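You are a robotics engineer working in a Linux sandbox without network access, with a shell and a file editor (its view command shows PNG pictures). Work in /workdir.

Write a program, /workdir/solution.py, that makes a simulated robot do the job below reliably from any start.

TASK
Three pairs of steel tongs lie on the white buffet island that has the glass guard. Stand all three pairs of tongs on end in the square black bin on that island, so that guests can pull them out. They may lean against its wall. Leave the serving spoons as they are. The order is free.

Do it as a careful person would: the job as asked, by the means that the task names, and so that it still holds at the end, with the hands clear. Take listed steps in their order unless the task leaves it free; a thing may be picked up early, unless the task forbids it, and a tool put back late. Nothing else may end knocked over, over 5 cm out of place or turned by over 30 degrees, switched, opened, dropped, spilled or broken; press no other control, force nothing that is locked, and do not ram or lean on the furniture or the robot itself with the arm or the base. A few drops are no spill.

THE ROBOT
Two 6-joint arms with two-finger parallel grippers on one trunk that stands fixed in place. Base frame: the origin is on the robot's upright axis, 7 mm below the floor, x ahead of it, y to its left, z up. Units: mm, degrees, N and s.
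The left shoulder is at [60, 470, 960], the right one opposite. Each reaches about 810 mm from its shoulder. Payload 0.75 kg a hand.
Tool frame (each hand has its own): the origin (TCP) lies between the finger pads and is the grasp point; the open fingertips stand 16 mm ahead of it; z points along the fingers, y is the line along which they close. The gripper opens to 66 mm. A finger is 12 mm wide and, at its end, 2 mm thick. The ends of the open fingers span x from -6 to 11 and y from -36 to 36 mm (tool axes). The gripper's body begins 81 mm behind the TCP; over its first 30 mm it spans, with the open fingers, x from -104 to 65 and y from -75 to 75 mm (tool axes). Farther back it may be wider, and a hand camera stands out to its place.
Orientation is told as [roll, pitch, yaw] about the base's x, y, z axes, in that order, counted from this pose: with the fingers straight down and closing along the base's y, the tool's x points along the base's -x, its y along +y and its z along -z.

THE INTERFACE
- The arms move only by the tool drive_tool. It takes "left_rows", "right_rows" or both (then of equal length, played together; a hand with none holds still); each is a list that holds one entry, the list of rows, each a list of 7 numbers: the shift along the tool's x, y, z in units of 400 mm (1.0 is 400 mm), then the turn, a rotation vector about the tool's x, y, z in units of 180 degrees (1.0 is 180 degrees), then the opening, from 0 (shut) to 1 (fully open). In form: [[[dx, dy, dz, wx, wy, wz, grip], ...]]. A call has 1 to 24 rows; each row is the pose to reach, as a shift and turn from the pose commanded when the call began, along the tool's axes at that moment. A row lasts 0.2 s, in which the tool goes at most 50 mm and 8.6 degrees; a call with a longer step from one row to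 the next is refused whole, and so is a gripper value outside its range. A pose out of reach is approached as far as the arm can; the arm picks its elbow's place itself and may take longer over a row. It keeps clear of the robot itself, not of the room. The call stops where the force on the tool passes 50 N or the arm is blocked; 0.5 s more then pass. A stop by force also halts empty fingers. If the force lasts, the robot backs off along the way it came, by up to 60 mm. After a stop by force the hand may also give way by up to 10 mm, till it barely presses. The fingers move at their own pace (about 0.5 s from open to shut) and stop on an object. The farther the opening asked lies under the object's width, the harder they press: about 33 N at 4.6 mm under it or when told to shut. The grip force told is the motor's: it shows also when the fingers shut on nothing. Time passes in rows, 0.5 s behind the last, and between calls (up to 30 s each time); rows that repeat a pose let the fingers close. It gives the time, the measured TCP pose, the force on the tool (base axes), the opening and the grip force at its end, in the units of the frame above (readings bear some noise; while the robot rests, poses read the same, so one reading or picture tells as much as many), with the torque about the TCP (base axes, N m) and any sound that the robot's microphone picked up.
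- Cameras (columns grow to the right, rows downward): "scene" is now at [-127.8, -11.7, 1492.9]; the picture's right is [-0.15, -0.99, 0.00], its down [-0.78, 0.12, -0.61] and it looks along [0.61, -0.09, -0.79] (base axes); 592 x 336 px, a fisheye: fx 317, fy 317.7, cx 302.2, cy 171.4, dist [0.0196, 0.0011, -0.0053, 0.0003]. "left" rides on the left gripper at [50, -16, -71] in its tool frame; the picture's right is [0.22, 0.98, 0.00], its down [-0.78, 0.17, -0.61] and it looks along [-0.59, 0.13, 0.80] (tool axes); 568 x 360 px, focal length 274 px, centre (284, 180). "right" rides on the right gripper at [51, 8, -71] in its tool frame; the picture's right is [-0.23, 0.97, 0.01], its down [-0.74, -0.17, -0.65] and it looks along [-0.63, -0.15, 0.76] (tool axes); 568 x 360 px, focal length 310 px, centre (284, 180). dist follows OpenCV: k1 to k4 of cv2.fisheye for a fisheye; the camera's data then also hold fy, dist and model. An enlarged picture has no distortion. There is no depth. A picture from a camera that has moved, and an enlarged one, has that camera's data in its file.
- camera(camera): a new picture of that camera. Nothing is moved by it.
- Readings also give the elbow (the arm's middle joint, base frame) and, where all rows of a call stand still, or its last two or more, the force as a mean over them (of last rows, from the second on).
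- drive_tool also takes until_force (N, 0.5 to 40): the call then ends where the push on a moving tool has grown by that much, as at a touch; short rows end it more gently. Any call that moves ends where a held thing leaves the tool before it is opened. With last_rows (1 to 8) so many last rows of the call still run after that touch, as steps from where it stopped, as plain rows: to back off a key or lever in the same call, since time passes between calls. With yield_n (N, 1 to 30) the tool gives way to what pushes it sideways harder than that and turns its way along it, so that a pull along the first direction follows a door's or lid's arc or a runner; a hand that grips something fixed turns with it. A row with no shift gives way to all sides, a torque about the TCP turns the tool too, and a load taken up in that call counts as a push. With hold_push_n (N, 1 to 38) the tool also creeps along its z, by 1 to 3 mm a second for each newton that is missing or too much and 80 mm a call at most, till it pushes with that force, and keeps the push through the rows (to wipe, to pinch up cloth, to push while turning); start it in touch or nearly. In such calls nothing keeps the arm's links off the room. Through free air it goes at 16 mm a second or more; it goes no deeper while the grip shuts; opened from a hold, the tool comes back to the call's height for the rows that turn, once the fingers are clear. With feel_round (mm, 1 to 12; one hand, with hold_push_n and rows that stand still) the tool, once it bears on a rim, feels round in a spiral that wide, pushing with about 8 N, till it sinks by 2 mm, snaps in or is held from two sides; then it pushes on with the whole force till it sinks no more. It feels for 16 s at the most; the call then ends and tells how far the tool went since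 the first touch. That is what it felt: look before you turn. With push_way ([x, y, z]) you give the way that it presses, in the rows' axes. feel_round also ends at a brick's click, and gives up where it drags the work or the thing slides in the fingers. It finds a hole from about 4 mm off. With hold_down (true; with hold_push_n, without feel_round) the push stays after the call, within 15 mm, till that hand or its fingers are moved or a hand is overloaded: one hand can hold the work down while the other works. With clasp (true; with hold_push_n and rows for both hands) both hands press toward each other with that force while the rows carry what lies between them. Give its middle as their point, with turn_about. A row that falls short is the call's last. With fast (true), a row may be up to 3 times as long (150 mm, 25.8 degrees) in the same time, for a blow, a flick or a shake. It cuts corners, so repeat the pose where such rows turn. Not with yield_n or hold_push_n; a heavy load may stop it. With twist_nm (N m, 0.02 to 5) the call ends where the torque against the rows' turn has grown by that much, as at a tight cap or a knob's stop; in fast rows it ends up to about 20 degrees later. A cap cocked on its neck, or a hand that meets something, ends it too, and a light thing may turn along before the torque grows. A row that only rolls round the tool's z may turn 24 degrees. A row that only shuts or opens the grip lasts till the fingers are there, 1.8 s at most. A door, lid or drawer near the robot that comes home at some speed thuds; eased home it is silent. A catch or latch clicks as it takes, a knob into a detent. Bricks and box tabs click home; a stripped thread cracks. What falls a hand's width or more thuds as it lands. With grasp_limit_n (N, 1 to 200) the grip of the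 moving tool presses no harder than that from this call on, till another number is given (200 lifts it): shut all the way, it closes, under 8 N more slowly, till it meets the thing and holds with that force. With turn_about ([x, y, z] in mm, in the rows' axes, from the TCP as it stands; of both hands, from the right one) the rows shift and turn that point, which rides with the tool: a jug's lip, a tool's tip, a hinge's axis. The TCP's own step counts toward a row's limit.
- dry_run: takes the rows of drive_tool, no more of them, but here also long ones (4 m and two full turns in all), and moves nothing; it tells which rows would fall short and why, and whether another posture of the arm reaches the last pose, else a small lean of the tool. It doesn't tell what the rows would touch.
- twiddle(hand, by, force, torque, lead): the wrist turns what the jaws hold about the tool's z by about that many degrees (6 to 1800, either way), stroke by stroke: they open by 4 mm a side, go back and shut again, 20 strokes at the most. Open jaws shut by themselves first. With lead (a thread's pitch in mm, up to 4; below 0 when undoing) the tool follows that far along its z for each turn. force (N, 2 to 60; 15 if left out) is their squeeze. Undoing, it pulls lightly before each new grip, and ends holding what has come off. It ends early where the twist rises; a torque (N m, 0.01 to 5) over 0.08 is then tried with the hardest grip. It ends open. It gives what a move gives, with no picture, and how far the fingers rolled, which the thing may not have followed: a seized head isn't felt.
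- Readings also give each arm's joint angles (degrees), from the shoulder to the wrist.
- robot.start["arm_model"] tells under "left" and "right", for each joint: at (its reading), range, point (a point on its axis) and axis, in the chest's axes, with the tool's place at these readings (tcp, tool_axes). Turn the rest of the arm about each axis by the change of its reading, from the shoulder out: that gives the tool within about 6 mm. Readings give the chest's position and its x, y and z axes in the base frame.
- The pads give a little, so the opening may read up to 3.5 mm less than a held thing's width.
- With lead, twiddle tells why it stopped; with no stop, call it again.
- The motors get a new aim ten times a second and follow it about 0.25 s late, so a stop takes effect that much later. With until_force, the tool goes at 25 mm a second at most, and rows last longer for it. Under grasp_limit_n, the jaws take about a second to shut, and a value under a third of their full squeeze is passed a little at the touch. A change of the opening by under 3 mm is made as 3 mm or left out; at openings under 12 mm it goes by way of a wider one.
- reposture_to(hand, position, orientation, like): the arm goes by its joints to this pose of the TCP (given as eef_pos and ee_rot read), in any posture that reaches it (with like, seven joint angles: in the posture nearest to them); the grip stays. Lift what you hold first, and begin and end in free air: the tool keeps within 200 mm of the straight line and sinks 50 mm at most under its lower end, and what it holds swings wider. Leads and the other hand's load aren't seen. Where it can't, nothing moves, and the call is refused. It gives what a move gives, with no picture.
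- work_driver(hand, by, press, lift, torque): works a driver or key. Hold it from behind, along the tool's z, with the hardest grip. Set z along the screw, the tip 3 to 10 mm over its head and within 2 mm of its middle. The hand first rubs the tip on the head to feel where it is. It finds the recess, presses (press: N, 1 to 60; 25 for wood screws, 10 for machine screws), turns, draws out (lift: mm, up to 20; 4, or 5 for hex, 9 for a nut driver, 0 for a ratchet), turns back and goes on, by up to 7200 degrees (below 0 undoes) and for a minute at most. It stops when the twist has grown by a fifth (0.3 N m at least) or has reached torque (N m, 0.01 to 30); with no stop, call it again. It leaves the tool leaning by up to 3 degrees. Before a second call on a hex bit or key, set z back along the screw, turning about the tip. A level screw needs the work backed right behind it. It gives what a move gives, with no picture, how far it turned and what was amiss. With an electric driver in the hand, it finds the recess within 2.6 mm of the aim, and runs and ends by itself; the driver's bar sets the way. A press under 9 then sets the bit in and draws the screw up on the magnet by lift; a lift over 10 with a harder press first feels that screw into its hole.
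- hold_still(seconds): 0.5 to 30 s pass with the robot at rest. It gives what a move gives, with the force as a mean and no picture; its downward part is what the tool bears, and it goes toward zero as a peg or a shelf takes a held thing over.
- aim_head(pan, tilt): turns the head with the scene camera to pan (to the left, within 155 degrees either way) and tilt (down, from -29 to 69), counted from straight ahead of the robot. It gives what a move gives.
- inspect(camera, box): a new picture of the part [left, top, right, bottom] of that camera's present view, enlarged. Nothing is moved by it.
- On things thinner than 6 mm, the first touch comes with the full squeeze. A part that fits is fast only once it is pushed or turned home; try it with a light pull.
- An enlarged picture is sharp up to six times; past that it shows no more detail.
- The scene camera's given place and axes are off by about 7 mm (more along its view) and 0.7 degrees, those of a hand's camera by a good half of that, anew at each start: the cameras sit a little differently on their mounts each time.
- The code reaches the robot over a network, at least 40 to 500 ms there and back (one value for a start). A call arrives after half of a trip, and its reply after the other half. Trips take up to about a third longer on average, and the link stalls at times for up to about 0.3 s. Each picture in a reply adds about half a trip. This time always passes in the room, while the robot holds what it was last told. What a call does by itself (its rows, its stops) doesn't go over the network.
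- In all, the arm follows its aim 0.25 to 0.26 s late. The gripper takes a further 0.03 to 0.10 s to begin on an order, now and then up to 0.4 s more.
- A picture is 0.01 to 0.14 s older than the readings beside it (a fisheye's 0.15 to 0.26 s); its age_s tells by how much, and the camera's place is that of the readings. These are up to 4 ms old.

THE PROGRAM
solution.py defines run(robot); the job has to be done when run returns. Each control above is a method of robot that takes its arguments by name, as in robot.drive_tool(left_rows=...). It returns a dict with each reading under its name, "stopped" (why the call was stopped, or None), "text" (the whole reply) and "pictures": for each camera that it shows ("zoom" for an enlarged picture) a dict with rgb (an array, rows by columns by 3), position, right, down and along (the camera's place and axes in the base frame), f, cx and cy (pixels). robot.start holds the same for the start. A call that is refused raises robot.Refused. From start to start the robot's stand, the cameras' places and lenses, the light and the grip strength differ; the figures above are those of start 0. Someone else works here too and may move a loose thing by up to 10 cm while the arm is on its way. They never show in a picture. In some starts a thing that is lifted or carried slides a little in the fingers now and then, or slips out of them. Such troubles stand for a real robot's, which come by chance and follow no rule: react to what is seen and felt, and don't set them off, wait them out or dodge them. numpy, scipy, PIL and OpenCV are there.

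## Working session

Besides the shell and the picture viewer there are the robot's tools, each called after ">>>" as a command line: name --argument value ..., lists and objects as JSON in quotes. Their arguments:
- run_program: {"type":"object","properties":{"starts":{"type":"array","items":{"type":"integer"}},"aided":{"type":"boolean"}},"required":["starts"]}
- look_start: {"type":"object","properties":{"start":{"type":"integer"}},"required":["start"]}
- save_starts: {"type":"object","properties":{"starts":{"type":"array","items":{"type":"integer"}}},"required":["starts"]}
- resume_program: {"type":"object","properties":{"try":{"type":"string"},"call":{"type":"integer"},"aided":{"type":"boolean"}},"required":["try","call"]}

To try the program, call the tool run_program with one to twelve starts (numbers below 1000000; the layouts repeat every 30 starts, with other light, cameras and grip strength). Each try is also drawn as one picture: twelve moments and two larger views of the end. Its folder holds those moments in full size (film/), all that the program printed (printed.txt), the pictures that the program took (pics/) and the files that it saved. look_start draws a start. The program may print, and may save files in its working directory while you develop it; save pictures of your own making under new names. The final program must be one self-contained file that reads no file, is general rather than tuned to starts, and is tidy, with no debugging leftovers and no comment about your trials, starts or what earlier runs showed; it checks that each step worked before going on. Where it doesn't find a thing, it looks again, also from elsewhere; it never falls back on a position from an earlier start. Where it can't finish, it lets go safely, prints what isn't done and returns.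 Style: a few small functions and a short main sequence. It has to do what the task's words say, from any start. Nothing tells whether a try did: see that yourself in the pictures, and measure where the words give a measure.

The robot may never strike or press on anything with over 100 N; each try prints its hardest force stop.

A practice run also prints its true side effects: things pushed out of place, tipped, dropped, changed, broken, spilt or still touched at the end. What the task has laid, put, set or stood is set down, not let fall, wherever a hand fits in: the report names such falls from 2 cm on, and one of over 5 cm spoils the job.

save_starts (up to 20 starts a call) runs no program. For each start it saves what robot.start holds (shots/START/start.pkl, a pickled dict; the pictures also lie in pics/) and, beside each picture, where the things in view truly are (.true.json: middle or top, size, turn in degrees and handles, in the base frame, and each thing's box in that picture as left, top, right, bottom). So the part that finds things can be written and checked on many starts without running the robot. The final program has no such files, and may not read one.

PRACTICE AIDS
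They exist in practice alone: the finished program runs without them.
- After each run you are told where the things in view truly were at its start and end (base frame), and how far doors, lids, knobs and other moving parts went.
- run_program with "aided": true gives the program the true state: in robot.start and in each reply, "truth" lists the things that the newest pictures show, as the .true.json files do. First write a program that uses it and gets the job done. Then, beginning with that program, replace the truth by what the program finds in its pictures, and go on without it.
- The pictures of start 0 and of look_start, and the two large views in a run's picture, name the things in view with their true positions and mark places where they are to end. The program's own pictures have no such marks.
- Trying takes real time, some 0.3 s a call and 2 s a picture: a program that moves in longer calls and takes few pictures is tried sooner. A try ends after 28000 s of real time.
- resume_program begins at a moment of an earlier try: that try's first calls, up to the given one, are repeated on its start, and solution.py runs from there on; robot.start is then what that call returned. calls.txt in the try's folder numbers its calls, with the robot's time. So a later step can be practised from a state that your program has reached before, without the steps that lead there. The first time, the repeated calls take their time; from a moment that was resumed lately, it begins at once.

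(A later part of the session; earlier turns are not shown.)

>>> run_program --starts '[168,169,170,171,172,173,174,175,176,177,178,179]'

```text
start 168: the program ran to its end; ended at 420 s after 195 calls; force stops 0; side effects: none; picture: runs/027_start168/film.png
truly, at the start (base frame, mm): pastry tongs middle [429.0, 123.0, 920.0], turned 45.0 degrees; left peel bin middle [542.0, 22.0, 969.0], turned -45.0 degrees; pastry tongs middle [522.0, 187.0, 920.0], turned 45.0 degrees; pastry tongs middle [656.0, 165.0, 920.0], turned 45.0 degrees; tongs arm middle [444.0, 160.0, 922.0], turned to -0.0 degrees (shut 0.0, open 16.0); tongs arm middle [536.0, 223.0, 922.0], turned to -0.0 degrees (shut 0.0, open 16.0)
truly, at the end (base frame, mm): pastry tongs middle [572.0, 29.0, 991.0], turned 118.0 degrees; left peel bin middle [542.0, 22.0, 969.0], turned -45.0 degrees; pastry tongs middle [548.0, 19.0, 991.0], turned 117.0 degrees; pastry tongs middle [537.0, -10.0, 991.0], turned 126.0 degrees
truly, parts that move: tongs arm turns from 0 (shut) to 16 (open) degrees: -0 at the start, -0 to -0 on the way, -0 at the end; tongs arm turns from 0 (shut) to 16 (open) degrees: -0 at the start, -0 to -0 on the way, -0 at the end; tongs arm turns from 0 (shut) to 16 (open) degrees: -0 at the start, -0 to -0 on the way, -0 at the end; tongs arm turns from 0 (shut) to 16 (open) degrees: -0 at the start, -0 to -0 on the way, -0 at the end; tongs arm turns from 0 (shut) to 16 (open) degrees: -0 at the start, -0 to -0 on the way, -0 at the end; tongs arm turns from 0 (shut) to 16 (open) degrees: -0 at the start, -0 to -0 on the way, -0 at the end; tongs arm turns from 0 (shut) to 16 (open) degrees: -0 at the start, -0 to -0 on the way, -0 at the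 end; tongs arm turns from 0 (shut) to 16 (open) degrees: -0 at the start, -0 to -0 on the way, -0 at the end
A step has to be done again: the paddle has slipped out.

start 169: the program ran to its end; ended at 373 s after 185 calls; force stops 0; side effects: none; picture: runs/027_start169/film.png
truly, at the start (base frame, mm): pastry tongs middle [432.0, 142.0, 911.0], turned 47.0 degrees; left peel bin middle [552.0, 34.0, 963.0], turned -40.0 degrees; pastry tongs middle [532.0, 202.0, 911.0], turned 46.0 degrees; pastry tongs middle [663.0, 182.0, 911.0], turned 48.0 degrees; tongs arm middle [446.0, 182.0, 912.0], turned to -0.0 degrees (shut 0.0, open 16.0); tongs arm middle [547.0, 241.0, 912.0], turned to -0.0 degrees (shut 0.0, open 16.0)
truly, at the end (base frame, mm): pastry tongs middle [594.0, 37.0, 986.0], turned 137.0 degrees; left peel bin middle [552.0, 34.0, 963.0], turned -40.0 degrees; pastry tongs middle [578.0, 24.0, 986.0], turned 137.0 degrees; pastry tongs middle [549.0, 10.0, 986.0], turned 140.0 degrees
truly, parts that move: tongs arm turns from 0 (shut) to 16 (open) degrees: -0 at the start, -0 to -0 on the way, -0 at the end; tongs arm turns from 0 (shut) to 16 (open) degrees: -0 at the start, -0 to -0 on the way, -0 at the end; tongs arm turns from 0 (shut) to 16 (open) degrees: -0 at the start, -0 to -0 on the way, -0 at the end; tongs arm turns from 0 (shut) to 16 (open) degrees: -0 at the start, -0 to -0 on the way, -0 at the end; tongs arm turns from 0 (shut) to 16 (open) degrees: -0 at the start, -0 to -0 on the way, -0 at the end; tongs arm turns from 0 (shut) to 16 (open) degrees: -0 at the start, -0 to -0 on the way, -0 at the end; tongs arm turns from 0 (shut) to 16 (open) degrees: -0 at the start, -0 to -0 on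 the way, -0 at the end; tongs arm turns from 0 (shut) to 16 (open) degrees: -0 at the start, -0 to -0 on the way, -0 at the end

start 170: the program ran to its end; ended at 456 s after 229 calls; force stops 0; side effects: none; picture: runs/027_start170/film.png
truly, at the start (base frame, mm): pastry tongs middle [402.0, 129.0, 923.0], turned 49.0 degrees; left peel bin middle [509.0, 46.0, 972.0], turned -40.0 degrees; pastry tongs middle [489.0, 201.0, 923.0], turned 49.0 degrees; pastry tongs middle [624.0, 191.0, 923.0], turned 49.0 degrees; tongs arm middle [414.0, 167.0, 924.0], turned to -0.0 degrees (shut 0.0, open 16.0); tongs arm middle [501.0, 239.0, 924.0], turned to -0.0 degrees (shut 0.0, open 16.0)
truly, at the end (base frame, mm): pastry tongs middle [534.0, 61.0, 994.0], turned 139.0 degrees; left peel bin middle [510.0, 45.0, 972.0], turned -40.0 degrees; pastry tongs middle [517.0, 45.0, 994.0], turned 139.0 degrees; pastry tongs middle [497.0, 24.0, 995.0], turned 139.0 degrees
truly, parts that move: tongs arm turns from 0 (shut) to 16 (open) degrees: -0 at the start, -0 to -0 on the way, -0 at the end; tongs arm turns from 0 (shut) to 16 (open) degrees: -0 at the start, -0 to -0 on the way, -0 at the end; tongs arm turns from 0 (shut) to 16 (open) degrees: -0 at the start, -0 to -0 on the way, -0 at the end; tongs arm turns from 0 (shut) to 16 (open) degrees: -0 at the start, -0 to -0 on the way, -0 at the end; tongs arm turns from 0 (shut) to 16 (open) degrees: -0 at the start, -0 to -0 on the way, -0 at the end; tongs arm turns from 0 (shut) to 16 (open) degrees: -0 at the start, -0 to -0 on the way, -0 at the end; tongs arm turns from 0 (shut) to 16 (open) degrees: -0 at the start, -0 to -0 on the way, -0 at the end; tongs arm turns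 from 0 (shut) to 16 (open) degrees: -0 at the start, -0 to -0 on the way, -0 at the end
A step has to be done again: the tongs don't go into the bin as they are held.
A step has to be done again: the paddle has slipped out.

start 171: the program ran to its end; ended at 492 s after 248 calls; force stops 0; side effects: none; picture: runs/027_start171/film.png
truly, at the start (base frame, mm): pastry tongs middle [419.0, 114.0, 916.0], turned 52.0 degrees; left peel bin middle [529.0, 26.0, 964.0], turned -33.0 degrees; pastry tongs middle [494.0, 182.0, 916.0], turned 52.0 degrees; pastry tongs middle [630.0, 177.0, 916.0], turned 52.0 degrees; tongs arm middle [428.0, 151.0, 918.0], turned to -0.0 degrees (shut 0.0, open 16.0); tongs arm middle [504.0, 219.0, 918.0], turned to -0.0 degrees (shut 0.0, open 16.0)
truly, at the end (base frame, mm): pastry tongs middle [553.0, 49.0, 985.0], turned 145.0 degrees; left peel bin middle [529.0, 26.0, 964.0], turned -33.0 degrees; pastry tongs middle [537.0, 30.0, 985.0], turned 145.0 degrees; pastry tongs middle [528.0, 0.0, 985.0], turned 142.0 degrees
truly, parts that move: tongs arm turns from 0 (shut) to 16 (open) degrees: -0 at the start, -0 to -0 on the way, -0 at the end; tongs arm turns from 0 (shut) to 16 (open) degrees: -0 at the start, -0 to -0 on the way, -0 at the end; tongs arm turns from 0 (shut) to 16 (open) degrees: -0 at the start, -0 to -0 on the way, -0 at the end; tongs arm turns from 0 (shut) to 16 (open) degrees: -0 at the start, -0 to -0 on the way, -0 at the end; tongs arm turns from 0 (shut) to 16 (open) degrees: -0 at the start, -0 to -0 on the way, -0 at the end; tongs arm turns from 0 (shut) to 16 (open) degrees: -0 at the start, -0 to -0 on the way, -0 at the end; tongs arm turns from 0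 (shut) to 16 (open) degrees: -0 at the start, -0 to -0 on the way, -0 at the end; tongs arm turns from 0 (shut) to 16 (open) degrees: -0 at the start, -0 to -0 on the way, -0 at the end
A step has to be done again: the tongs don't go into the bin as they are held.

start 172: the program ran to its end; ended at 364 s after 179 calls; force stops 0; side effects: none; picture: runs/027_start172/film.png
truly, at the start (base frame, mm): pastry tongs middle [428.0, 81.0, 917.0], turned 38.0 degrees; left peel bin middle [518.0, -23.0, 966.0], turned -50.0 degrees; pastry tongs middle [515.0, 130.0, 917.0], turned 38.0 degrees; pastry tongs middle [646.0, 95.0, 917.0], turned 38.0 degrees
truly, at the end (base frame, mm): pastry tongs middle [551.0, -10.0, 987.0], turned 125.0 degrees; left peel bin middle [518.0, -23.0, 966.0], turned -50.0 degrees; pastry tongs middle [532.0, -21.0, 988.0], turned 125.0 degrees; pastry tongs middle [501.0, -38.0, 987.0], turned 119.0 degrees
truly, parts that move: tongs arm turns from 0 (shut) to 16 (open) degrees: -0 at the start, -0 to -0 on the way, -0 at the end; tongs arm turns from 0 (shut) to 16 (open) degrees: -0 at the start, -0 to -0 on the way, -0 at the end; tongs arm turns from 0 (shut) to 16 (open) degrees: -0 at the start, -0 to -0 on the way, -0 at the end; tongs arm turns from 0 (shut) to 16 (open) degrees: -0 at the start, -0 to -0 on the way, -0 at the end; tongs arm turns from 0 (shut) to 16 (open) degrees: -0 at the start, -0 to -0 on the way, -0 at the end; tongs arm turns from 0 (shut) to 16 (open) degrees: -0 at the start, -0 to -0 on the way, -0 at the end; tongs arm turns from 0 (shut) to 16 (open) degrees: -0 at the start, -0 to -0 on the way, -0 at the end; tongs arm turns from 0 (shut) to 16 (open) degrees: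 -0 at the start, -0 to -0 on the way, -0 at the end

start 173: the program ran to its end; ended at 367 s after 194 calls; force stops 0; side effects: none; picture: runs/027_start173/film.png
truly, at the start (base frame, mm): pastry tongs middle [421.0, 28.0, 912.0], turned 39.0 degrees; left peel bin middle [523.0, -78.0, 961.0], turned -59.0 degrees; pastry tongs middle [519.0, 83.0, 912.0], turned 39.0 degrees; pastry tongs middle [651.0, 49.0, 912.0], turned 39.0 degrees
truly, at the end (base frame, mm): pastry tongs middle [564.0, -75.0, 983.0], turned 117.0 degrees; left peel bin middle [523.0, -78.0, 961.0], turned -59.0 degrees; pastry tongs middle [541.0, -84.0, 983.0], turned 117.0 degrees; pastry tongs middle [507.0, -96.0, 983.0], turned 117.0 degrees
truly, parts that move: tongs arm turns from 0 (shut) to 16 (open) degrees: -0 at the start, -0 to -0 on the way, -0 at the end; tongs arm turns from 0 (shut) to 16 (open) degrees: -0 at the start, -0 to -0 on the way, -0 at the end; tongs arm turns from 0 (shut) to 16 (open) degrees: -0 at the start, -0 to -0 on the way, -0 at the end; tongs arm turns from 0 (shut) to 16 (open) degrees: 0 at the start, 0 to 0 on the way, 0 at the end; tongs arm turns from 0 (shut) to 16 (open) degrees: -0 at the start, -0 to -0 on the way, -0 at the end; tongs arm turns from 0 (shut) to 16 (open) degrees: -0 at the start, -0 to -0 on the way, -0 at the end; tongs arm turns from 0 (shut) to 16 (open) degrees: -0 at the start, -0 to -0 on the way, -0 at the end; tongs arm turns from 0 (shut) to 16 (open) degrees: -0 at the start, -0 to -0 on the way, -0 at the end

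start 174: the program ran to its end; ended at 414 s after 177 calls; force stops 0; side effects: none; picture: runs/027_start174/film.png
truly, at the start (base frame, mm): pastry tongs middle [448.0, 84.0, 918.0], turned 43.0 degrees; left peel bin middle [548.0, -17.0, 966.0], turned -60.0 degrees; pastry tongs middle [533.0, 140.0, 918.0], turned 43.0 degrees; pastry tongs middle [669.0, 115.0, 918.0], turned 42.0 degrees; tongs arm middle [463.0, 120.0, 919.0], turned to -0.0 degrees (shut 0.0, open 16.0); tongs arm middle [548.0, 175.0, 919.0], turned to -0.0 degrees (shut 0.0, open 16.0)
truly, at the end (base frame, mm): pastry tongs middle [558.0, -4.0, 987.0], turned 81.0 degrees; left peel bin middle [548.0, -17.0, 966.0], turned -60.0 degrees; pastry tongs middle [556.0, -32.0, 987.0], turned 118.0 degrees; pastry tongs middle [527.0, -31.0, 987.0], turned 119.0 degrees
truly, parts that move: tongs arm turns from 0 (shut) to 16 (open) degrees: -0 at the start, -0 to -0 on the way, -0 at the end; tongs arm turns from 0 (shut) to 16 (open) degrees: -0 at the start, -0 to -0 on the way, -0 at the end; tongs arm turns from 0 (shut) to 16 (open) degrees: -0 at the start, -0 to -0 on the way, -0 at the end; tongs arm turns from 0 (shut) to 16 (open) degrees: -0 at the start, -0 to -0 on the way, -0 at the end; tongs arm turns from 0 (shut) to 16 (open) degrees: -0 at the start, -0 to -0 on the way, -0 at the end; tongs arm turns from 0 (shut) to 16 (open) degrees: -0 at the start, -0 to -0 on the way, -0 at the end; tongs arm turns from 0 (shut) to 16 (open) degrees: -0 at the start, -0 to -0 on the way, -0 at the end; tongs arm turns from 0 (shut) to 16 (open) degrees: -0 at the start, -0 to -0 on the way, -0 at the end

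start 175: the program ran to its end; ended at 329 s after 177 calls; force stops 0; side effects: none; picture: runs/027_start175/film.png
truly, at the start (base frame, mm): pastry tongs middle [405.0, 123.0, 919.0], turned 50.0 degrees; left peel bin middle [529.0, 38.0, 968.0], turned -45.0 degrees; pastry tongs middle [491.0, 195.0, 919.0], turned 50.0 degrees; pastry tongs middle [627.0, 186.0, 919.0], turned 50.0 degrees; tongs arm middle [416.0, 161.0, 920.0], turned to -0.0 degrees (shut 0.0, open 16.0); tongs arm middle [502.0, 233.0, 920.0], turned to -0.0 degrees (shut 0.0, open 16.0)
truly, at the end (base frame, mm): pastry tongs middle [561.0, 46.0, 990.0], turned 139.0 degrees; left peel bin middle [529.0, 38.0, 968.0], turned -45.0 degrees; pastry tongs middle [542.0, 29.0, 990.0], turned 139.0 degrees; pastry tongs middle [523.0, 10.0, 990.0], turned 139.0 degrees
truly, parts that move: tongs arm turns from 0 (shut) to 16 (open) degrees: -0 at the start, -0 to -0 on the way, -0 at the end; tongs arm turns from 0 (shut) to 16 (open) degrees: -0 at the start, -0 to -0 on the way, -0 at the end; tongs arm turns from 0 (shut) to 16 (open) degrees: -0 at the start, -0 to -0 on the way, -0 at the end; tongs arm turns from 0 (shut) to 16 (open) degrees: -0 at the start, -0 to -0 on the way, -0 at the end; tongs arm turns from 0 (shut) to 16 (open) degrees: -0 at the start, -0 to -0 on the way, -0 at the end; tongs arm turns from 0 (shut) to 16 (open) degrees: -0 at the start, -0 to -0 on the way, -0 at the end; tongs arm turns from 0 (shut) to 16 (open) degrees: -0 at the start, -0 to -0 on the way, -0 at the end; tongs arm turns from 0 (shut) to 16 (open) degrees: -0 at the start, -0 to -0 on the way, -0 at the end

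start 176: the program ran to its end; ended at 431 s after 222 calls; force stops 0; side effects: none; picture: runs/027_start176/film.png
truly, at the start (base frame, mm): pastry tongs middle [407.0, 116.0, 923.0], turned 51.0 degrees; left peel bin middle [529.0, 29.0, 975.0], turned -33.0 degrees; pastry tongs middle [502.0, 180.0, 923.0], turned 50.0 degrees; pastry tongs middle [639.0, 176.0, 923.0], turned 51.0 degrees; tongs arm middle [418.0, 157.0, 925.0], turned to -0.0 degrees (shut 0.0, open 16.0); tongs arm middle [513.0, 221.0, 925.0], turned to -0.0 degrees (shut 0.0, open 16.0)
truly, at the end (base frame, mm): pastry tongs middle [555.0, 45.0, 999.0], turned 146.0 degrees; left peel bin middle [529.0, 28.0, 975.0], turned -33.0 degrees; pastry tongs middle [537.0, 23.0, 999.0], turned 145.0 degrees; pastry tongs middle [519.0, 1.0, 999.0], turned 147.0 degrees
truly, parts that move: tongs arm turns from 0 (shut) to 16 (open) degrees: -0 at the start, -0 to -0 on the way, -0 at the end; tongs arm turns from 0 (shut) to 16 (open) degrees: -0 at the start, -0 to -0 on the way, -0 at the end; tongs arm turns from 0 (shut) to 16 (open) degrees: -0 at the start, -0 to -0 on the way, -0 at the end; tongs arm turns from 0 (shut) to 16 (open) degrees: 0 at the start, 0 to 0 on the way, 0 at the end; tongs arm turns from 0 (shut) to 16 (open) degrees: -0 at the start, -0 to -0 on the way, -0 at the end; tongs arm turns from 0 (shut) to 16 (open) degrees: -0 at the start, -0 to -0 on the way, -0 at the end; tongs arm turns from 0 (shut) to 16 (open) degrees: 0 at the start, 0 to 0 on the way, 0 at the end; tongs arm turns from 0 (shut) to 16 (open) degrees: 0 at the start, 0 to 0 on the way, 0 at the end
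A step has to be done again: the paddle has slipped out.
A step has to be done again: the paddle has slipped out.

start 177: the program ran to its end; ended at 340 s after 186 calls; force stops 0; side effects: none; picture: runs/027_start177/film.png
truly, at the start (base frame, mm): pastry tongs middle [427.0, 83.0, 917.0], turned 38.0 degrees; left peel bin middle [519.0, -24.0, 966.0], turned -52.0 degrees; pastry tongs middle [527.0, 136.0, 917.0], turned 37.0 degrees; pastry tongs middle [658.0, 99.0, 917.0], turned 37.0 degrees; tongs arm middle [446.0, 118.0, 918.0], turned to -0.0 degrees (shut 0.0, open 16.0); tongs arm middle [546.0, 170.0, 918.0], turned to -0.0 degrees (shut 0.0, open 16.0)
truly, at the end (base frame, mm): pastry tongs middle [552.0, -23.0, 988.0], turned 116.0 degrees; left peel bin middle [519.0, -24.0, 966.0], turned -52.0 degrees; pastry tongs middle [526.0, -33.0, 988.0], turned 115.0 degrees; pastry tongs middle [495.0, -38.0, 988.0], turned 121.0 degrees
truly, parts that move: tongs arm turns from 0 (shut) to 16 (open) degrees: -0 at the start, -0 to -0 on the way, -0 at the end; tongs arm turns from 0 (shut) to 16 (open) degrees: -0 at the start, -0 to -0 on the way, -0 at the end; tongs arm turns from 0 (shut) to 16 (open) degrees: -0 at the start, -0 to -0 on the way, -0 at the end; tongs arm turns from 0 (shut) to 16 (open) degrees: -0 at the start, -0 to -0 on the way, -0 at the end; tongs arm turns from 0 (shut) to 16 (open) degrees: -0 at the start, -0 to -0 on the way, -0 at the end; tongs arm turns from 0 (shut) to 16 (open) degrees: -0 at the start, -0 to -0 on the way, -0 at the end; tongs arm turns from 0 (shut) to 16 (open) degrees: -0 at the start, -0 to -0 on the way, -0 at the end; tongs arm turns from 0 (shut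) to 16 (open) degrees: -0 at the start, -0 to -0 on the way, -0 at the end

start 178: the program ran to its end; ended at 353 s after 185 calls; force stops 0; side effects: none; picture: runs/027_start178/film.png
truly, at the start (base frame, mm): pastry tongs middle [449.0, 37.0, 913.0], turned 39.0 degrees; left peel bin middle [537.0, -70.0, 962.0], turned -52.0 degrees; pastry tongs middle [536.0, 87.0, 913.0], turned 40.0 degrees; pastry tongs middle [668.0, 54.0, 913.0], turned 40.0 degrees
truly, at the end (base frame, mm): pastry tongs middle [563.0, -62.0, 984.0], turned 108.0 degrees; left peel bin middle [537.0, -70.0, 962.0], turned -52.0 degrees; pastry tongs middle [542.0, -67.0, 984.0], turned 108.0 degrees; pastry tongs middle [520.0, -89.0, 984.0], turned 115.0 degrees
truly, parts that move: tongs arm turns from 0 (shut) to 16 (open) degrees: -0 at the start, -0 to -0 on the way, -0 at the end; tongs arm turns from 0 (shut) to 16 (open) degrees: -0 at the start, -0 to -0 on the way, -0 at the end; tongs arm turns from 0 (shut) to 16 (open) degrees: -0 at the start, -0 to -0 on the way, -0 at the end; tongs arm turns from 0 (shut) to 16 (open) degrees: -0 at the start, -0 to -0 on the way, -0 at the end; tongs arm turns from 0 (shut) to 16 (open) degrees: -0 at the start, -0 to -0 on the way, -0 at the end; tongs arm turns from 0 (shut) to 16 (open) degrees: -0 at the start, -0 to -0 on the way, -0 at the end; tongs arm turns from 0 (shut) to 16 (open) degrees: -0 at the start, -0 to -0 on the way, -0 at the end; tongs arm turns from 0 (shut) to 16 (open) degrees: -0 at the start, -0 to -0 on the way, -0 at the end

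start 179: the program ran to its end; ended at 377 s after 201 calls; force stops 0; side effects: none; picture: runs/027_start179/film.png
truly, at the start (base frame, mm): pastry tongs middle [436.0, 119.0, 906.0], turned 43.0 degrees; left peel bin middle [542.0, 2.0, 957.0], turned -46.0 degrees; pastry tongs middle [524.0, 160.0, 906.0], turned 43.0 degrees; pastry tongs middle [658.0, 135.0, 906.0], turned 43.0 degrees; tongs arm middle [452.0, 156.0, 907.0], turned to -0.0 degrees (shut 0.0, open 16.0); tongs arm middle [540.0, 198.0, 907.0], turned to -0.0 degrees (shut 0.0, open 16.0)
truly, at the end (base frame, mm): pastry tongs middle [570.0, 33.0, 980.0], turned 136.0 degrees; left peel bin middle [542.0, 2.0, 957.0], turned -46.0 degrees; pastry tongs middle [559.0, 0.0, 980.0], turned 121.0 degrees; pastry tongs middle [537.0, -27.0, 980.0], turned 116.0 degrees
truly, parts that move: tongs arm turns from 0 (shut) to 16 (open) degrees: -0 at the start, -0 to -0 on the way, -0 at the end; tongs arm turns from 0 (shut) to 16 (open) degrees: -0 at the start, -0 to -0 on the way, -0 at the end; tongs arm turns from 0 (shut) to 16 (open) degrees: -0 at the start, -0 to -0 on the way, -0 at the end; tongs arm turns from 0 (shut) to 16 (open) degrees: -0 at the start, -0 to -0 on the way, -0 at the end; tongs arm turns from 0 (shut) to 16 (open) degrees: -0 at the start, -0 to -0 on the way, -0 at the end; tongs arm turns from 0 (shut) to 16 (open) degrees: -0 at the start, -0 to -0 on the way, -0 at the end; tongs arm turns from 0 (shut) to 16 (open) degrees: -0 at the start, -0 to -0 on the way, -0 at the end; tongs arm turns from 0 (shut) to 16 (open) degrees: -0 at the start, -0 to -0 on the way, -0 at the end
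```

>>> run_program --starts '[180,181,182,183,185,187,189,190,192,193,194,197]'

```text
start 180: the program ran to its end; ended at 345 s after 178 calls; force stops 0; side effects: none; picture: runs/028_start180/film.png
truly, at the start (base frame, mm): pastry tongs middle [426.0, -192.0, 920.0], turned 46.0 degrees; left peel bin middle [541.0, -285.0, 969.0], turned -44.0 degrees; pastry tongs middle [517.0, -128.0, 920.0], turned 46.0 degrees; pastry tongs middle [652.0, -147.0, 920.0], turned 46.0 degrees; tongs arm middle [440.0, -156.0, 921.0], turned to -0.0 degrees (shut 0.0, open 16.0); tongs arm middle [531.0, -91.0, 921.0], turned to -0.0 degrees (shut 0.0, open 16.0)
truly, at the end (base frame, mm): pastry tongs middle [552.0, -262.0, 991.0], turned 134.0 degrees; left peel bin middle [534.0, -289.0, 969.0], turned -39.0 degrees; pastry tongs middle [553.0, -303.0, 991.0], turned 128.0 degrees; pastry tongs middle [534.0, -315.0, 991.0], turned 128.0 degrees; tongs arm middle [514.0, -291.0, 975.0], turned to 3.1 degrees (shut 0.0, open 16.0); tongs arm middle [531.0, -274.0, 975.0], turned to -0.0 degrees (shut 0.0, open 16.0); tongs arm middle [527.0, -237.0, 975.0], turned to -0.0 degrees (shut 0.0, open 16.0)
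truly, parts that move: tongs arm turns from 0 (shut) to 16 (open) degrees: -0 at the start, -0 to -0 on the way, -0 at the end; tongs arm turns from 0 (shut) to 16 (open) degrees: -0 at the start, -0 to -0 on the way, -0 at the end; tongs arm turns from 0 (shut) to 16 (open) degrees: -0 at the start, -0 to -0 on the way, -0 at the end; tongs arm turns from 0 (shut) to 16 (open) degrees: -0 at the start, -0 to -0 on the way, -0 at the end; tongs arm turns from 0 (shut) to 16 (open) degrees: 0 at the start, 0 to 0 on the way, 0 at the end; tongs arm turns from 0 (shut) to 16 (open) degrees: -0 at the start, -0 to -0 on the way, -0 at the end; tongs arm turns from 0 (shut) to 16 (open) degrees: -0 at the start, -0 to -0 on the way, -0 at the end; tongs arm turns from 0 (shut) to 16 (open) degrees: -0 at the start, -0 to -0 on the way, -0 at the end

start 181: the program ran to its end; ended at 396 s after 188 calls; force stops 0; side effects: none; picture: runs/028_start181/film.png
truly, at the start (base frame, mm): pastry tongs middle [401.0, 110.0, 925.0], turned 48.0 degrees; left peel bin middle [533.0, 6.0, 979.0], turned -38.0 degrees; pastry tongs middle [511.0, 159.0, 925.0], turned 48.0 degrees; pastry tongs middle [647.0, 145.0, 925.0], turned 48.0 degrees; tongs arm middle [415.0, 152.0, 926.0], turned to -0.0 degrees (shut 0.0, open 16.0); tongs arm middle [525.0, 201.0, 926.0], turned to -0.0 degrees (shut 0.0, open 16.0)
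truly, at the end (base frame, mm): pastry tongs middle [554.0, 15.0, 1004.0], turned 146.0 degrees; left peel bin middle [533.0, 6.0, 979.0], turned -38.0 degrees; pastry tongs middle [541.0, -1.0, 1004.0], turned 146.0 degrees; pastry tongs middle [521.0, -21.0, 1005.0], turned 141.0 degrees
truly, parts that move: tongs arm turns from 0 (shut) to 16 (open) degrees: -0 at the start, -0 to -0 on the way, -0 at the end; tongs arm turns from 0 (shut) to 16 (open) degrees: -0 at the start, -0 to -0 on the way, -0 at the end; tongs arm turns from 0 (shut) to 16 (open) degrees: -0 at the start, -0 to -0 on the way, -0 at the end; tongs arm turns from 0 (shut) to 16 (open) degrees: -0 at the start, -0 to -0 on the way, -0 at the end; tongs arm turns from 0 (shut) to 16 (open) degrees: -0 at the start, -0 to -0 on the way, -0 at the end; tongs arm turns from 0 (shut) to 16 (open) degrees: -0 at the start, -0 to -0 on the way, -0 at the end; tongs arm turns from 0 (shut) to 16 (open) degrees: -0 at the start, -0 to -0 on the way, -0 at the end; tongs arm turns from 0 (shut) to 16 (open) degrees: -0 at the start, -0 to -0 on the way, -0 at the end

start 182: the program ran to its end; ended at 354 s after 188 calls; force stops 0; side effects: none; picture: runs/028_start182/film.png
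truly, at the start (base frame, mm): pastry tongs middle [393.0, 118.0, 903.0], turned 38.0 degrees; left peel bin middle [489.0, 12.0, 952.0], turned -55.0 degrees; pastry tongs middle [491.0, 170.0, 903.0], turned 38.0 degrees; pastry tongs middle [620.0, 134.0, 903.0], turned 38.0 degrees; tongs arm middle [411.0, 153.0, 905.0], turned to -0.0 degrees (shut 0.0, open 16.0); tongs arm middle [509.0, 205.0, 905.0], turned to -0.0 degrees (shut 0.0, open 16.0)
truly, at the end (base frame, mm): pastry tongs middle [529.0, 19.0, 974.0], turned 119.0 degrees; left peel bin middle [489.0, 12.0, 952.0], turned -55.0 degrees; pastry tongs middle [501.0, -2.0, 974.0], turned 117.0 degrees; pastry tongs middle [479.0, -11.0, 975.0], turned 117.0 degrees
truly, parts that move: tongs arm turns from 0 (shut) to 16 (open) degrees: -0 at the start, -0 to -0 on the way, -0 at the end; tongs arm turns from 0 (shut) to 16 (open) degrees: -0 at the start, -0 to -0 on the way, -0 at the end; tongs arm turns from 0 (shut) to 16 (open) degrees: -0 at the start, -0 to -0 on the way, -0 at the end; tongs arm turns from 0 (shut) to 16 (open) degrees: -0 at the start, -0 to -0 on the way, -0 at the end; tongs arm turns from 0 (shut) to 16 (open) degrees: -0 at the start, -0 to -0 on the way, -0 at the end; tongs arm turns from 0 (shut) to 16 (open) degrees: -0 at the start, -0 to -0 on the way, -0 at the end; tongs arm turns from 0 (shut) to 16 (open) degrees: -0 at the start, -0 to -0 on the way, -0 at the end; tongs arm turns from 0 (shut) to 16 (open) degrees: -0 at the start, -0 to -0 on the way, -0 at the end

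start 183: the program ran to its end; ended at 343 s after 183 calls; force stops 0; side effects: none; picture: runs/028_start183/film.png
truly, at the start (base frame, mm): pastry tongs middle [425.0, 83.0, 914.0], turned 41.0 degrees; left peel bin middle [544.0, -32.0, 969.0], turned -49.0 degrees; pastry tongs middle [540.0, 120.0, 914.0], turned 42.0 degrees; pastry tongs middle [673.0, 92.0, 914.0], turned 42.0 degrees; tongs arm middle [444.0, 123.0, 915.0], turned to -0.0 degrees (shut 0.0, open 16.0)
truly, at the end (base frame, mm): pastry tongs middle [588.0, -21.0, 994.0], turned 131.0 degrees; left peel bin middle [544.0, -32.0, 969.0], turned -49.0 degrees; pastry tongs middle [560.0, -39.0, 994.0], turned 124.0 degrees; pastry tongs middle [530.0, -63.0, 994.0], turned 123.0 degrees
truly, parts that move: tongs arm turns from 0 (shut) to 16 (open) degrees: -0 at the start, -0 to -0 on the way, -0 at the end; tongs arm turns from 0 (shut) to 16 (open) degrees: -0 at the start, -0 to -0 on the way, -0 at the end; tongs arm turns from 0 (shut) to 16 (open) degrees: -0 at the start, -0 to -0 on the way, -0 at the end; tongs arm turns from 0 (shut) to 16 (open) degrees: -0 at the start, -0 to -0 on the way, -0 at the end; tongs arm turns from 0 (shut) to 16 (open) degrees: 0 at the start, 0 to 0 on the way, 0 at the end; tongs arm turns from 0 (shut) to 16 (open) degrees: -0 at the start, -0 to -0 on the way, -0 at the end; tongs arm turns from 0 (shut) to 16 (open) degrees: -0 at the start, -0 to -0 on the way, -0 at the end; tongs arm turns from 0 (shut) to 16 (open) degrees: -0 at the start, -0 to -0 on the way, -0 at the end

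start 185: the program ran to its end; ended at 360 s after 178 calls; force stops 0; side effects: none; picture: runs/028_start185/film.png
truly, at the start (base frame, mm): pastry tongs middle [435.0, 85.0, 909.0], turned 38.0 degrees; left peel bin middle [532.0, -30.0, 961.0], turned -52.0 degrees; pastry tongs middle [543.0, 125.0, 909.0], turned 38.0 degrees; pastry tongs middle [673.0, 88.0, 909.0], turned 38.0 degrees; tongs arm middle [454.0, 122.0, 910.0], turned to -0.0 degrees (shut 0.0, open 16.0); tongs arm middle [562.0, 162.0, 910.0], turned to -0.0 degrees (shut 0.0, open 16.0)
truly, at the end (base frame, mm): pastry tongs middle [579.0, -15.0, 984.0], turned 129.0 degrees; left peel bin middle [532.0, -30.0, 961.0], turned -52.0 degrees; pastry tongs middle [563.0, -47.0, 984.0], turned 126.0 degrees; pastry tongs middle [529.0, -60.0, 984.0], turned 132.0 degrees
truly, parts that move: tongs arm turns from 0 (shut) to 16 (open) degrees: -0 at the start, -0 to -0 on the way, -0 at the end; tongs arm turns from 0 (shut) to 16 (open) degrees: -0 at the start, -0 to -0 on the way, -0 at the end; tongs arm turns from 0 (shut) to 16 (open) degrees: -0 at the start, -0 to -0 on the way, -0 at the end; tongs arm turns from 0 (shut) to 16 (open) degrees: -0 at the start, -0 to -0 on the way, -0 at the end; tongs arm turns from 0 (shut) to 16 (open) degrees: -0 at the start, -0 to -0 on the way, -0 at the end; tongs arm turns from 0 (shut) to 16 (open) degrees: -0 at the start, -0 to -0 on the way, -0 at the end; tongs arm turns from 0 (shut) to 16 (open) degrees: -0 at the start, -0 to -0 on the way, -0 at the end; tongs arm turns from 0 (shut) to 16 (open) degrees: -0 at the start, -0 to -0 on the way, -0 at the end

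start 187: the program ran to its end; ended at 389 s after 197 calls; force stops 0; side effects: none; picture: runs/028_start187/film.png
truly, at the start (base frame, mm): pastry tongs middle [432.0, -210.0, 919.0], turned 2.0 degrees; left peel bin middle [426.0, -371.0, 972.0], turned -92.0 degrees; pastry tongs middle [520.0, -251.0, 919.0], turned 2.0 degrees; pastry tongs middle [604.0, -356.0, 919.0], turned 2.0 degrees; tongs arm middle [470.0, -191.0, 921.0], turned to -0.0 degrees (shut 0.0, open 16.0); tongs arm middle [559.0, -232.0, 921.0], turned to -0.0 degrees (shut 0.0, open 16.0)
truly, at the end (base frame, mm): pastry tongs middle [469.0, -380.0, 996.0], turned 88.0 degrees; left peel bin middle [426.0, -371.0, 972.0], turned -92.0 degrees; pastry tongs middle [452.0, -387.0, 996.0], turned 100.0 degrees; pastry tongs middle [408.0, -399.0, 996.0], turned 95.0 degrees; tongs arm middle [405.0, -360.0, 979.0], turned to -0.0 degrees (shut 0.0, open 16.0); tongs arm middle [445.0, -349.0, 979.0], turned to -0.0 degrees (shut 0.0, open 16.0); tongs arm middle [470.0, -342.0, 979.0], turned to -0.0 degrees (shut 0.0, open 16.0)
truly, parts that move: tongs arm turns from 0 (shut) to 16 (open) degrees: -0 at the start, -0 to -0 on the way, -0 at the end; tongs arm turns from 0 (shut) to 16 (open) degrees: -0 at the start, -0 to -0 on the way, -0 at the end; tongs arm turns from 0 (shut) to 16 (open) degrees: -0 at the start, -0 to -0 on the way, -0 at the end; tongs arm turns from 0 (shut) to 16 (open) degrees: -0 at the start, -0 to -0 on the way, -0 at the end; tongs arm turns from 0 (shut) to 16 (open) degrees: -0 at the start, -0 to -0 on the way, -0 at the end; tongs arm turns from 0 (shut) to 16 (open) degrees: -0 at the start, -0 to -0 on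 the way, -0 at the end; tongs arm turns from 0 (shut) to 16 (open) degrees: -0 at the start, -0 to -0 on the way, -0 at the end; tongs arm turns from 0 (shut) to 16 (open) degrees: -0 at the start, -0 to -0 on the way, -0 at the end

start 189: the program ran to its end; ended at 361 s after 181 calls; force stops 0; side effects: none; picture: runs/028_start189/film.png
truly, at the start (base frame, mm): pastry tongs middle [421.0, 43.0, 907.0], turned 43.0 degrees; left peel bin middle [517.0, -60.0, 954.0], turned -61.0 degrees; pastry tongs middle [513.0, 97.0, 907.0], turned 40.0 degrees; pastry tongs middle [636.0, 53.0, 907.0], turned 48.0 degrees
truly, at the end (base frame, mm): pastry tongs middle [563.0, -60.0, 975.0], turned 136.0 degrees; left peel bin middle [517.0, -60.0, 954.0], turned -61.0 degrees; pastry tongs middle [528.0, -62.0, 975.0], turned 121.0 degrees; pastry tongs middle [493.0, -78.0, 975.0], turned 118.0 degrees
truly, parts that move: tongs arm turns from 0 (shut) to 16 (open) degrees: -0 at the start, -0 to -0 on the way, -0 at the end; tongs arm turns from 0 (shut) to 16 (open) degrees: -0 at the start, -0 to -0 on the way, -0 at the end; tongs arm turns from 0 (shut) to 16 (open) degrees: -0 at the start, -0 to -0 on the way, -0 at the end; tongs arm turns from 0 (shut) to 16 (open) degrees: -0 at the start, -0 to -0 on the way, -0 at the end; tongs arm turns from 0 (shut) to 16 (open) degrees: -0 at the start, -0 to -0 on the way, -0 at the end; tongs arm turns from 0 (shut) to 16 (open) degrees: -0 at the start, -0 to -0 on the way, -0 at the end; tongs arm turns from 0 (shut) to 16 (open) degrees: -0 at the start, -0 to -0 on the way, -0 at the end; tongs arm turns from 0 (shut) to 16 (open) degrees: -0 at the start, -0 to -0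 on the way, -0 at the end

start 190: the program ran to its end; ended at 394 s after 209 calls; force stops 0; side effects: none; picture: runs/028_start190/film.png
truly, at the start (base frame, mm): pastry tongs middle [420.0, 21.0, 909.0], turned 46.0 degrees; left peel bin middle [556.0, -88.0, 964.0], turned -41.0 degrees; pastry tongs middle [533.0, 66.0, 909.0], turned 46.0 degrees; pastry tongs middle [669.0, 49.0, 909.0], turned 46.0 degrees
truly, at the end (base frame, mm): pastry tongs middle [599.0, -72.0, 989.0], turned 136.0 degrees; left peel bin middle [556.0, -88.0, 964.0], turned -41.0 degrees; pastry tongs middle [579.0, -109.0, 989.0], turned 136.0 degrees; pastry tongs middle [559.0, -126.0, 989.0], turned 136.0 degrees
truly, parts that move: tongs arm turns from 0 (shut) to 16 (open) degrees: -0 at the start, -0 to -0 on the way, -0 at the end; tongs arm turns from 0 (shut) to 16 (open) degrees: -0 at the start, -0 to -0 on the way, -0 at the end; tongs arm turns from 0 (shut) to 16 (open) degrees: -0 at the start, -0 to -0 on the way, -0 at the end; tongs arm turns from 0 (shut) to 16 (open) degrees: -0 at the start, -0 to -0 on the way, -0 at the end; tongs arm turns from 0 (shut) to 16 (open) degrees: -0 at the start, -0 to -0 on the way, -0 at the end; tongs arm turns from 0 (shut) to 16 (open) degrees: -0 at the start, -0 to -0 on the way, -0 at the end; tongs arm turns from 0 (shut) to 16 (open) degrees: -0 at the start, -0 to -0 on the way, -0 at the end; tongs arm turns from 0 (shut) to 16 (open) degrees: -0 at the start, -0 to -0 on the way, -0 at the end

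start 192: the program ran to its end; ended at 395 s after 201 calls; force stops 0; side effects: none; picture: runs/028_start192/film.png
truly, at the start (base frame, mm): pastry tongs middle [432.0, 54.0, 918.0], turned 44.0 degrees; left peel bin middle [540.0, -67.0, 971.0], turned -45.0 degrees; pastry tongs middle [524.0, 83.0, 918.0], turned 44.0 degrees; pastry tongs middle [659.0, 60.0, 918.0], turned 44.0 degrees
truly, at the end (base frame, mm): pastry tongs middle [558.0, -63.0, 995.0], turned 117.0 degrees; left peel bin middle [540.0, -67.0, 971.0], turned -45.0 degrees; pastry tongs middle [542.0, -69.0, 996.0], turned 117.0 degrees; pastry tongs middle [523.0, -98.0, 995.0], turned 118.0 degrees
truly, parts that move: tongs arm turns from 0 (shut) to 16 (open) degrees: -0 at the start, -0 to -0 on the way, -0 at the end; tongs arm turns from 0 (shut) to 16 (open) degrees: -0 at the start, -0 to -0 on the way, -0 at the end; tongs arm turns from 0 (shut) to 16 (open) degrees: -0 at the start, -0 to -0 on the way, -0 at the end; tongs arm turns from 0 (shut) to 16 (open) degrees: -0 at the start, -0 to -0 on the way, -0 at the end; tongs arm turns from 0 (shut) to 16 (open) degrees: -0 at the start, -0 to -0 on the way, -0 at the end; tongs arm turns from 0 (shut) to 16 (open) degrees: -0 at the start, -0 to -0 on the way, -0 at the end; tongs arm turns from 0 (shut) to 16 (open) degrees: -0 at the start, -0 to -0 on the way, -0 at the end; tongs arm turns from 0 (shut) to 16 (open) degrees: -0 at the start, -0 to -0 on the way, -0 at the end
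A step has to be done again: the paddle has slipped out.

start 193: the program ran to its end; ended at 521 s after 218 calls; force stops 0; side effects: none; picture: runs/028_start193/film.png
truly, at the start (base frame, mm): pastry tongs middle [493.0, -46.0, 906.0], turned 4.0 degrees; left peel bin middle [506.0, -200.0, 958.0], turned -81.0 degrees; pastry tongs middle [599.0, -72.0, 906.0], turned 5.0 degrees; pastry tongs middle [690.0, -175.0, 906.0], turned 4.0 degrees; tongs arm middle [530.0, -27.0, 907.0], turned to -0.0 degrees (shut 0.0, open 16.0)
truly, at the end (base frame, mm): pastry tongs middle [544.0, -216.0, 981.0], turned 98.0 degrees; left peel bin middle [503.0, -197.0, 958.0], turned -79.0 degrees; pastry tongs middle [502.0, -190.0, 981.0], turned 56.0 degrees; pastry tongs middle [469.0, -212.0, 981.0], turned 79.0 degrees; tongs arm middle [476.0, -174.0, 964.0], turned to -0.0 degrees (shut 0.0, open 16.0); tongs arm middle [539.0, -178.0, 964.0], turned to -0.0 degrees (shut 0.0, open 16.0); tongs arm middle [523.0, -158.0, 964.0], turned to -0.0 degrees (shut 0.0, open 16.0)
truly, parts that move: tongs arm turns from 0 (shut) to 16 (open) degrees: -0 at the start, -0 to -0 on the way, -0 at the end; tongs arm turns from 0 (shut) to 16 (open) degrees: -0 at the start, -0 to -0 on the way, -0 at the end; tongs arm turns from 0 (shut) to 16 (open) degrees: -0 at the start, -0 to -0 on the way, -0 at the end; tongs arm turns from 0 (shut) to 16 (open) degrees: -0 at the start, -0 to -0 on the way, -0 at the end; tongs arm turns from 0 (shut) to 16 (open) degrees: -0 at the start, -0 to -0 on the way, -0 at the end; tongs arm turns from 0 (shut) to 16 (open) degrees: -0 at the start, -0 to -0 on the way, -0 at the end; tongs arm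 turns from 0 (shut) to 16 (open) degrees: -0 at the start, -0 to -0 on the way, -0 at the end; tongs arm turns from 0 (shut) to 16 (open) degrees: -0 at the start, -0 to -0 on the way, -0 at the end

start 194: the program ran to its end; ended at 364 s after 197 calls; force stops 0; side effects: none; picture: runs/028_start194/film.png
truly, at the start (base frame, mm): pastry tongs middle [415.0, -199.0, 916.0], turned 5.0 degrees; left peel bin middle [445.0, -355.0, 968.0], turned -92.0 degrees; pastry tongs middle [528.0, -221.0, 916.0], turned 5.0 degrees; pastry tongs middle [621.0, -320.0, 916.0], turned 5.0 degrees; tongs arm middle [452.0, -178.0, 917.0], turned to -0.0 degrees (shut 0.0, open 16.0)
truly, at the end (base frame, mm): pastry tongs middle [490.0, -375.0, 992.0], turned 86.0 degrees; left peel bin middle [445.0, -355.0, 968.0], turned -92.0 degrees; pastry tongs middle [452.0, -375.0, 992.0], turned 85.0 degrees; pastry tongs middle [432.0, -371.0, 992.0], turned 85.0 degrees; tongs arm middle [435.0, -337.0, 976.0], turned to 3.1 degrees (shut 0.0, open 16.0); tongs arm middle [456.0, -336.0, 975.0], turned to -0.0 degrees (shut 0.0, open 16.0); tongs arm middle [493.0, -336.0, 975.0], turned to -0.0 degrees (shut 0.0, open 16.0)
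truly, parts that move: tongs arm turns from 0 (shut) to 16 (open) degrees: -0 at the start, -0 to -0 on the way, -0 at the end; tongs arm turns from 0 (shut) to 16 (open) degrees: -0 at the start, -0 to -0 on the way, -0 at the end; tongs arm turns from 0 (shut) to 16 (open) degrees: -0 at the start, -0 to -0 on the way, -0 at the end; tongs arm turns from 0 (shut) to 16 (open) degrees: -0 at the start, -0 to -0 on the way, -0 at the end; tongs arm turns from 0 (shut) to 16 (open) degrees: 0.2 at the start, 0.2 to 0.2 on the way, 0.2 at the end; tongs arm turns from 0 (shut) to 16 (open) degrees: -0 at the start, -0 to -0 on the way, -0 at the end; tongs arm turns from 0 (shut) to 16 (open) degrees: -0 at the start, -0 to -0 on the way, -0 at the end; tongs arm turns from 0 (shut) to 16 (open) degrees: -0 at the start, -0 to -0 on the way, -0 at the end
A step has to be done again: the paddle has slipped out.

start 197: the program ran to its end; ended at 342 s after 183 calls; force stops 0; side effects: none; picture: runs/028_start197/film.png
truly, at the start (base frame, mm): pastry tongs middle [429.0, 24.0, 921.0], turned 41.0 degrees; left peel bin middle [519.0, -93.0, 972.0], turned -49.0 degrees; pastry tongs middle [519.0, 62.0, 921.0], turned 41.0 degrees; pastry tongs middle [652.0, 31.0, 921.0], turned 41.0 degrees
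truly, at the end (base frame, mm): pastry tongs middle [546.0, -75.0, 995.0], turned 113.0 degrees; left peel bin middle [519.0, -93.0, 972.0], turned -49.0 degrees; pastry tongs middle [508.0, -89.0, 995.0], turned 78.0 degrees; pastry tongs middle [501.0, -121.0, 995.0], turned 118.0 degrees
truly, parts that move: tongs arm turns from 0 (shut) to 16 (open) degrees: -0 at the start, -0 to -0 on the way, -0 at the end; tongs arm turns from 0 (shut) to 16 (open) degrees: -0 at the start, -0 to -0 on the way, -0 at the end; tongs arm turns from 0 (shut) to 16 (open) degrees: -0 at the start, -0 to -0 on the way, -0 at the end; tongs arm turns from 0 (shut) to 16 (open) degrees: -0 at the start, -0 to -0 on the way, -0 at the end; tongs arm turns from 0 (shut) to 16 (open) degrees: -0 at the start, -0 to -0 on the way, -0 at the end; tongs arm turns from 0 (shut) to 16 (open) degrees: -0 at the start, -0 to -0 on the way, -0 at the end; tongs arm turns from 0 (shut) to 16 (open) degrees: -0 at the start, -0 to -0 on the way, -0 at the end; tongs arm turns from 0 (shut) to 16 (open) degrees: -0 at the start, -0 to -0 on the way, -0 at the end
```

```bash
cd /workdir && cmp solution.py final_v4.py && echo "solution.py = tested final build" && python3 - <<'E'
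from PIL import Image, ImageDraw
import glob
runs=sorted(glob.glob('runs/027_*')+glob.glob('runs/028_*'))
W=250;M=Image.new('RGB',(W*6,W*4))
for i,r in enumerate(runs):
    im=Image.open(sorted(glob.glob(r+'/pics/*_zoom.png'))[-1]).convert('RGB');w,h=im.size
    im=im.crop((int(w*.22),int(h*.15),int(w*.97),int(h*.9))).resize((W,W)).point(lambda v:int(255*(v/255)**0.6))
    ImageDraw.Draw(im).text((4,4),r[-3:],fill=(255,0,0));M.paste(im,(i%6*W,i//6*W))
M.save('pics/m.png')
E
grep -c . runs/02[78]_*/printed.txt | grep -v ':0'; cat runs/02[78]_*/printed.txt | sort | uniq -c
```

```text
solution.py = tested final build
runs/027_start168/printed.txt:1
runs/027_start170/printed.txt:2
runs/027_start171/printed.txt:1
runs/027_start176/printed.txt:2
runs/028_start192/printed.txt:1
runs/028_start194/printed.txt:1
      6 A step has to be done again: the paddle has slipped out.
      2 A step has to be done again: the tongs don't go into the bin as they are held.
```

View /workdir/pics/m.png

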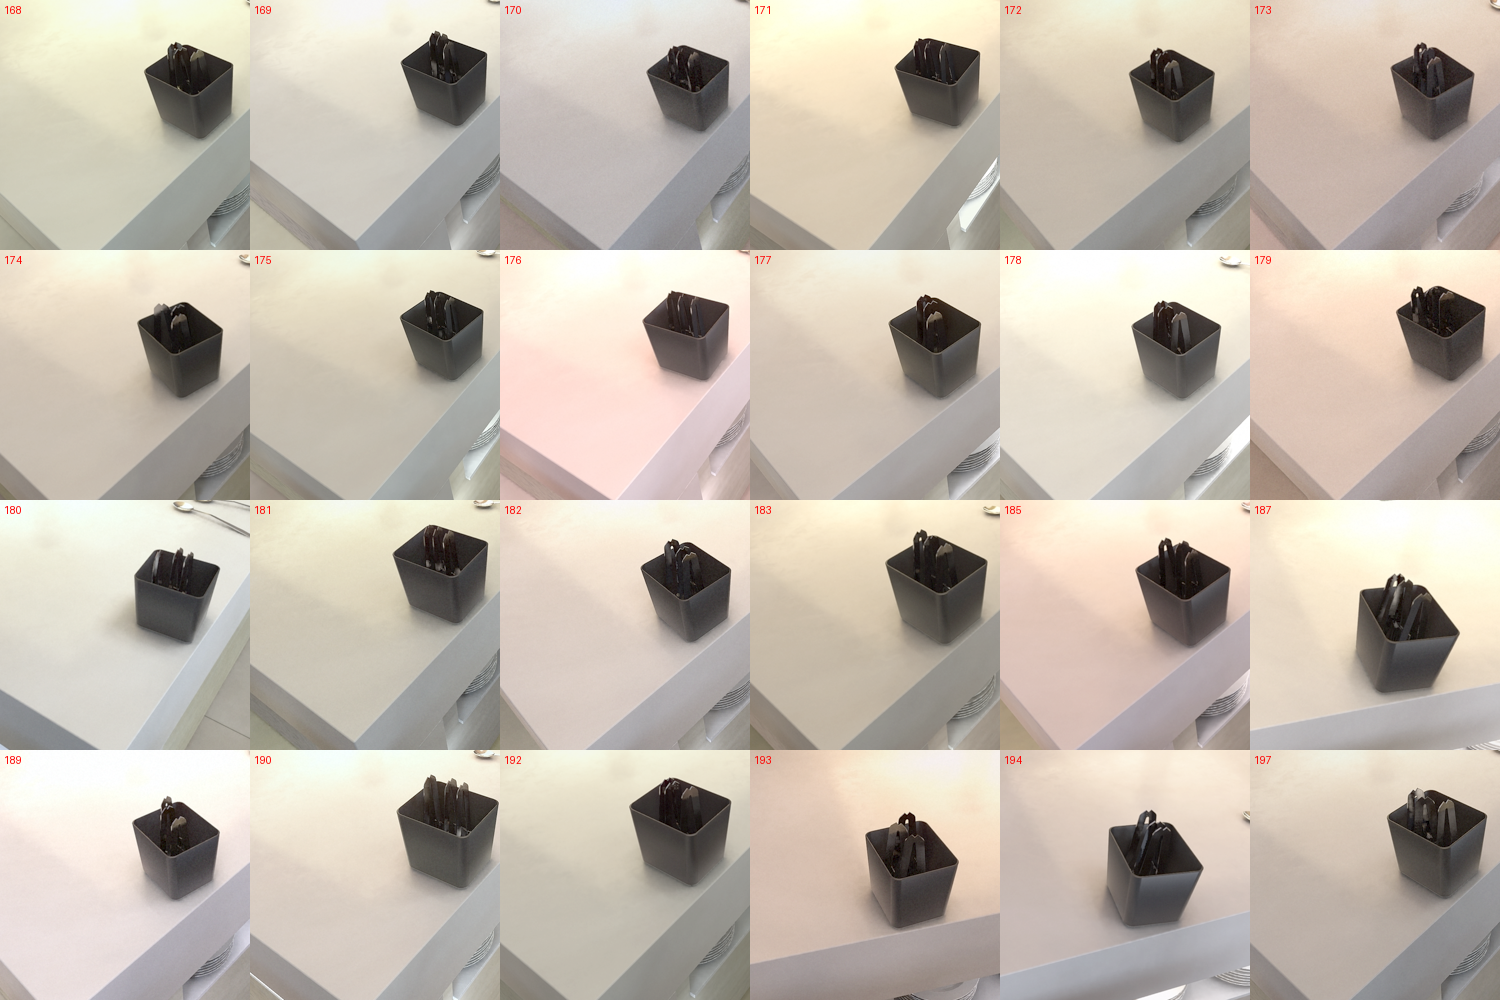

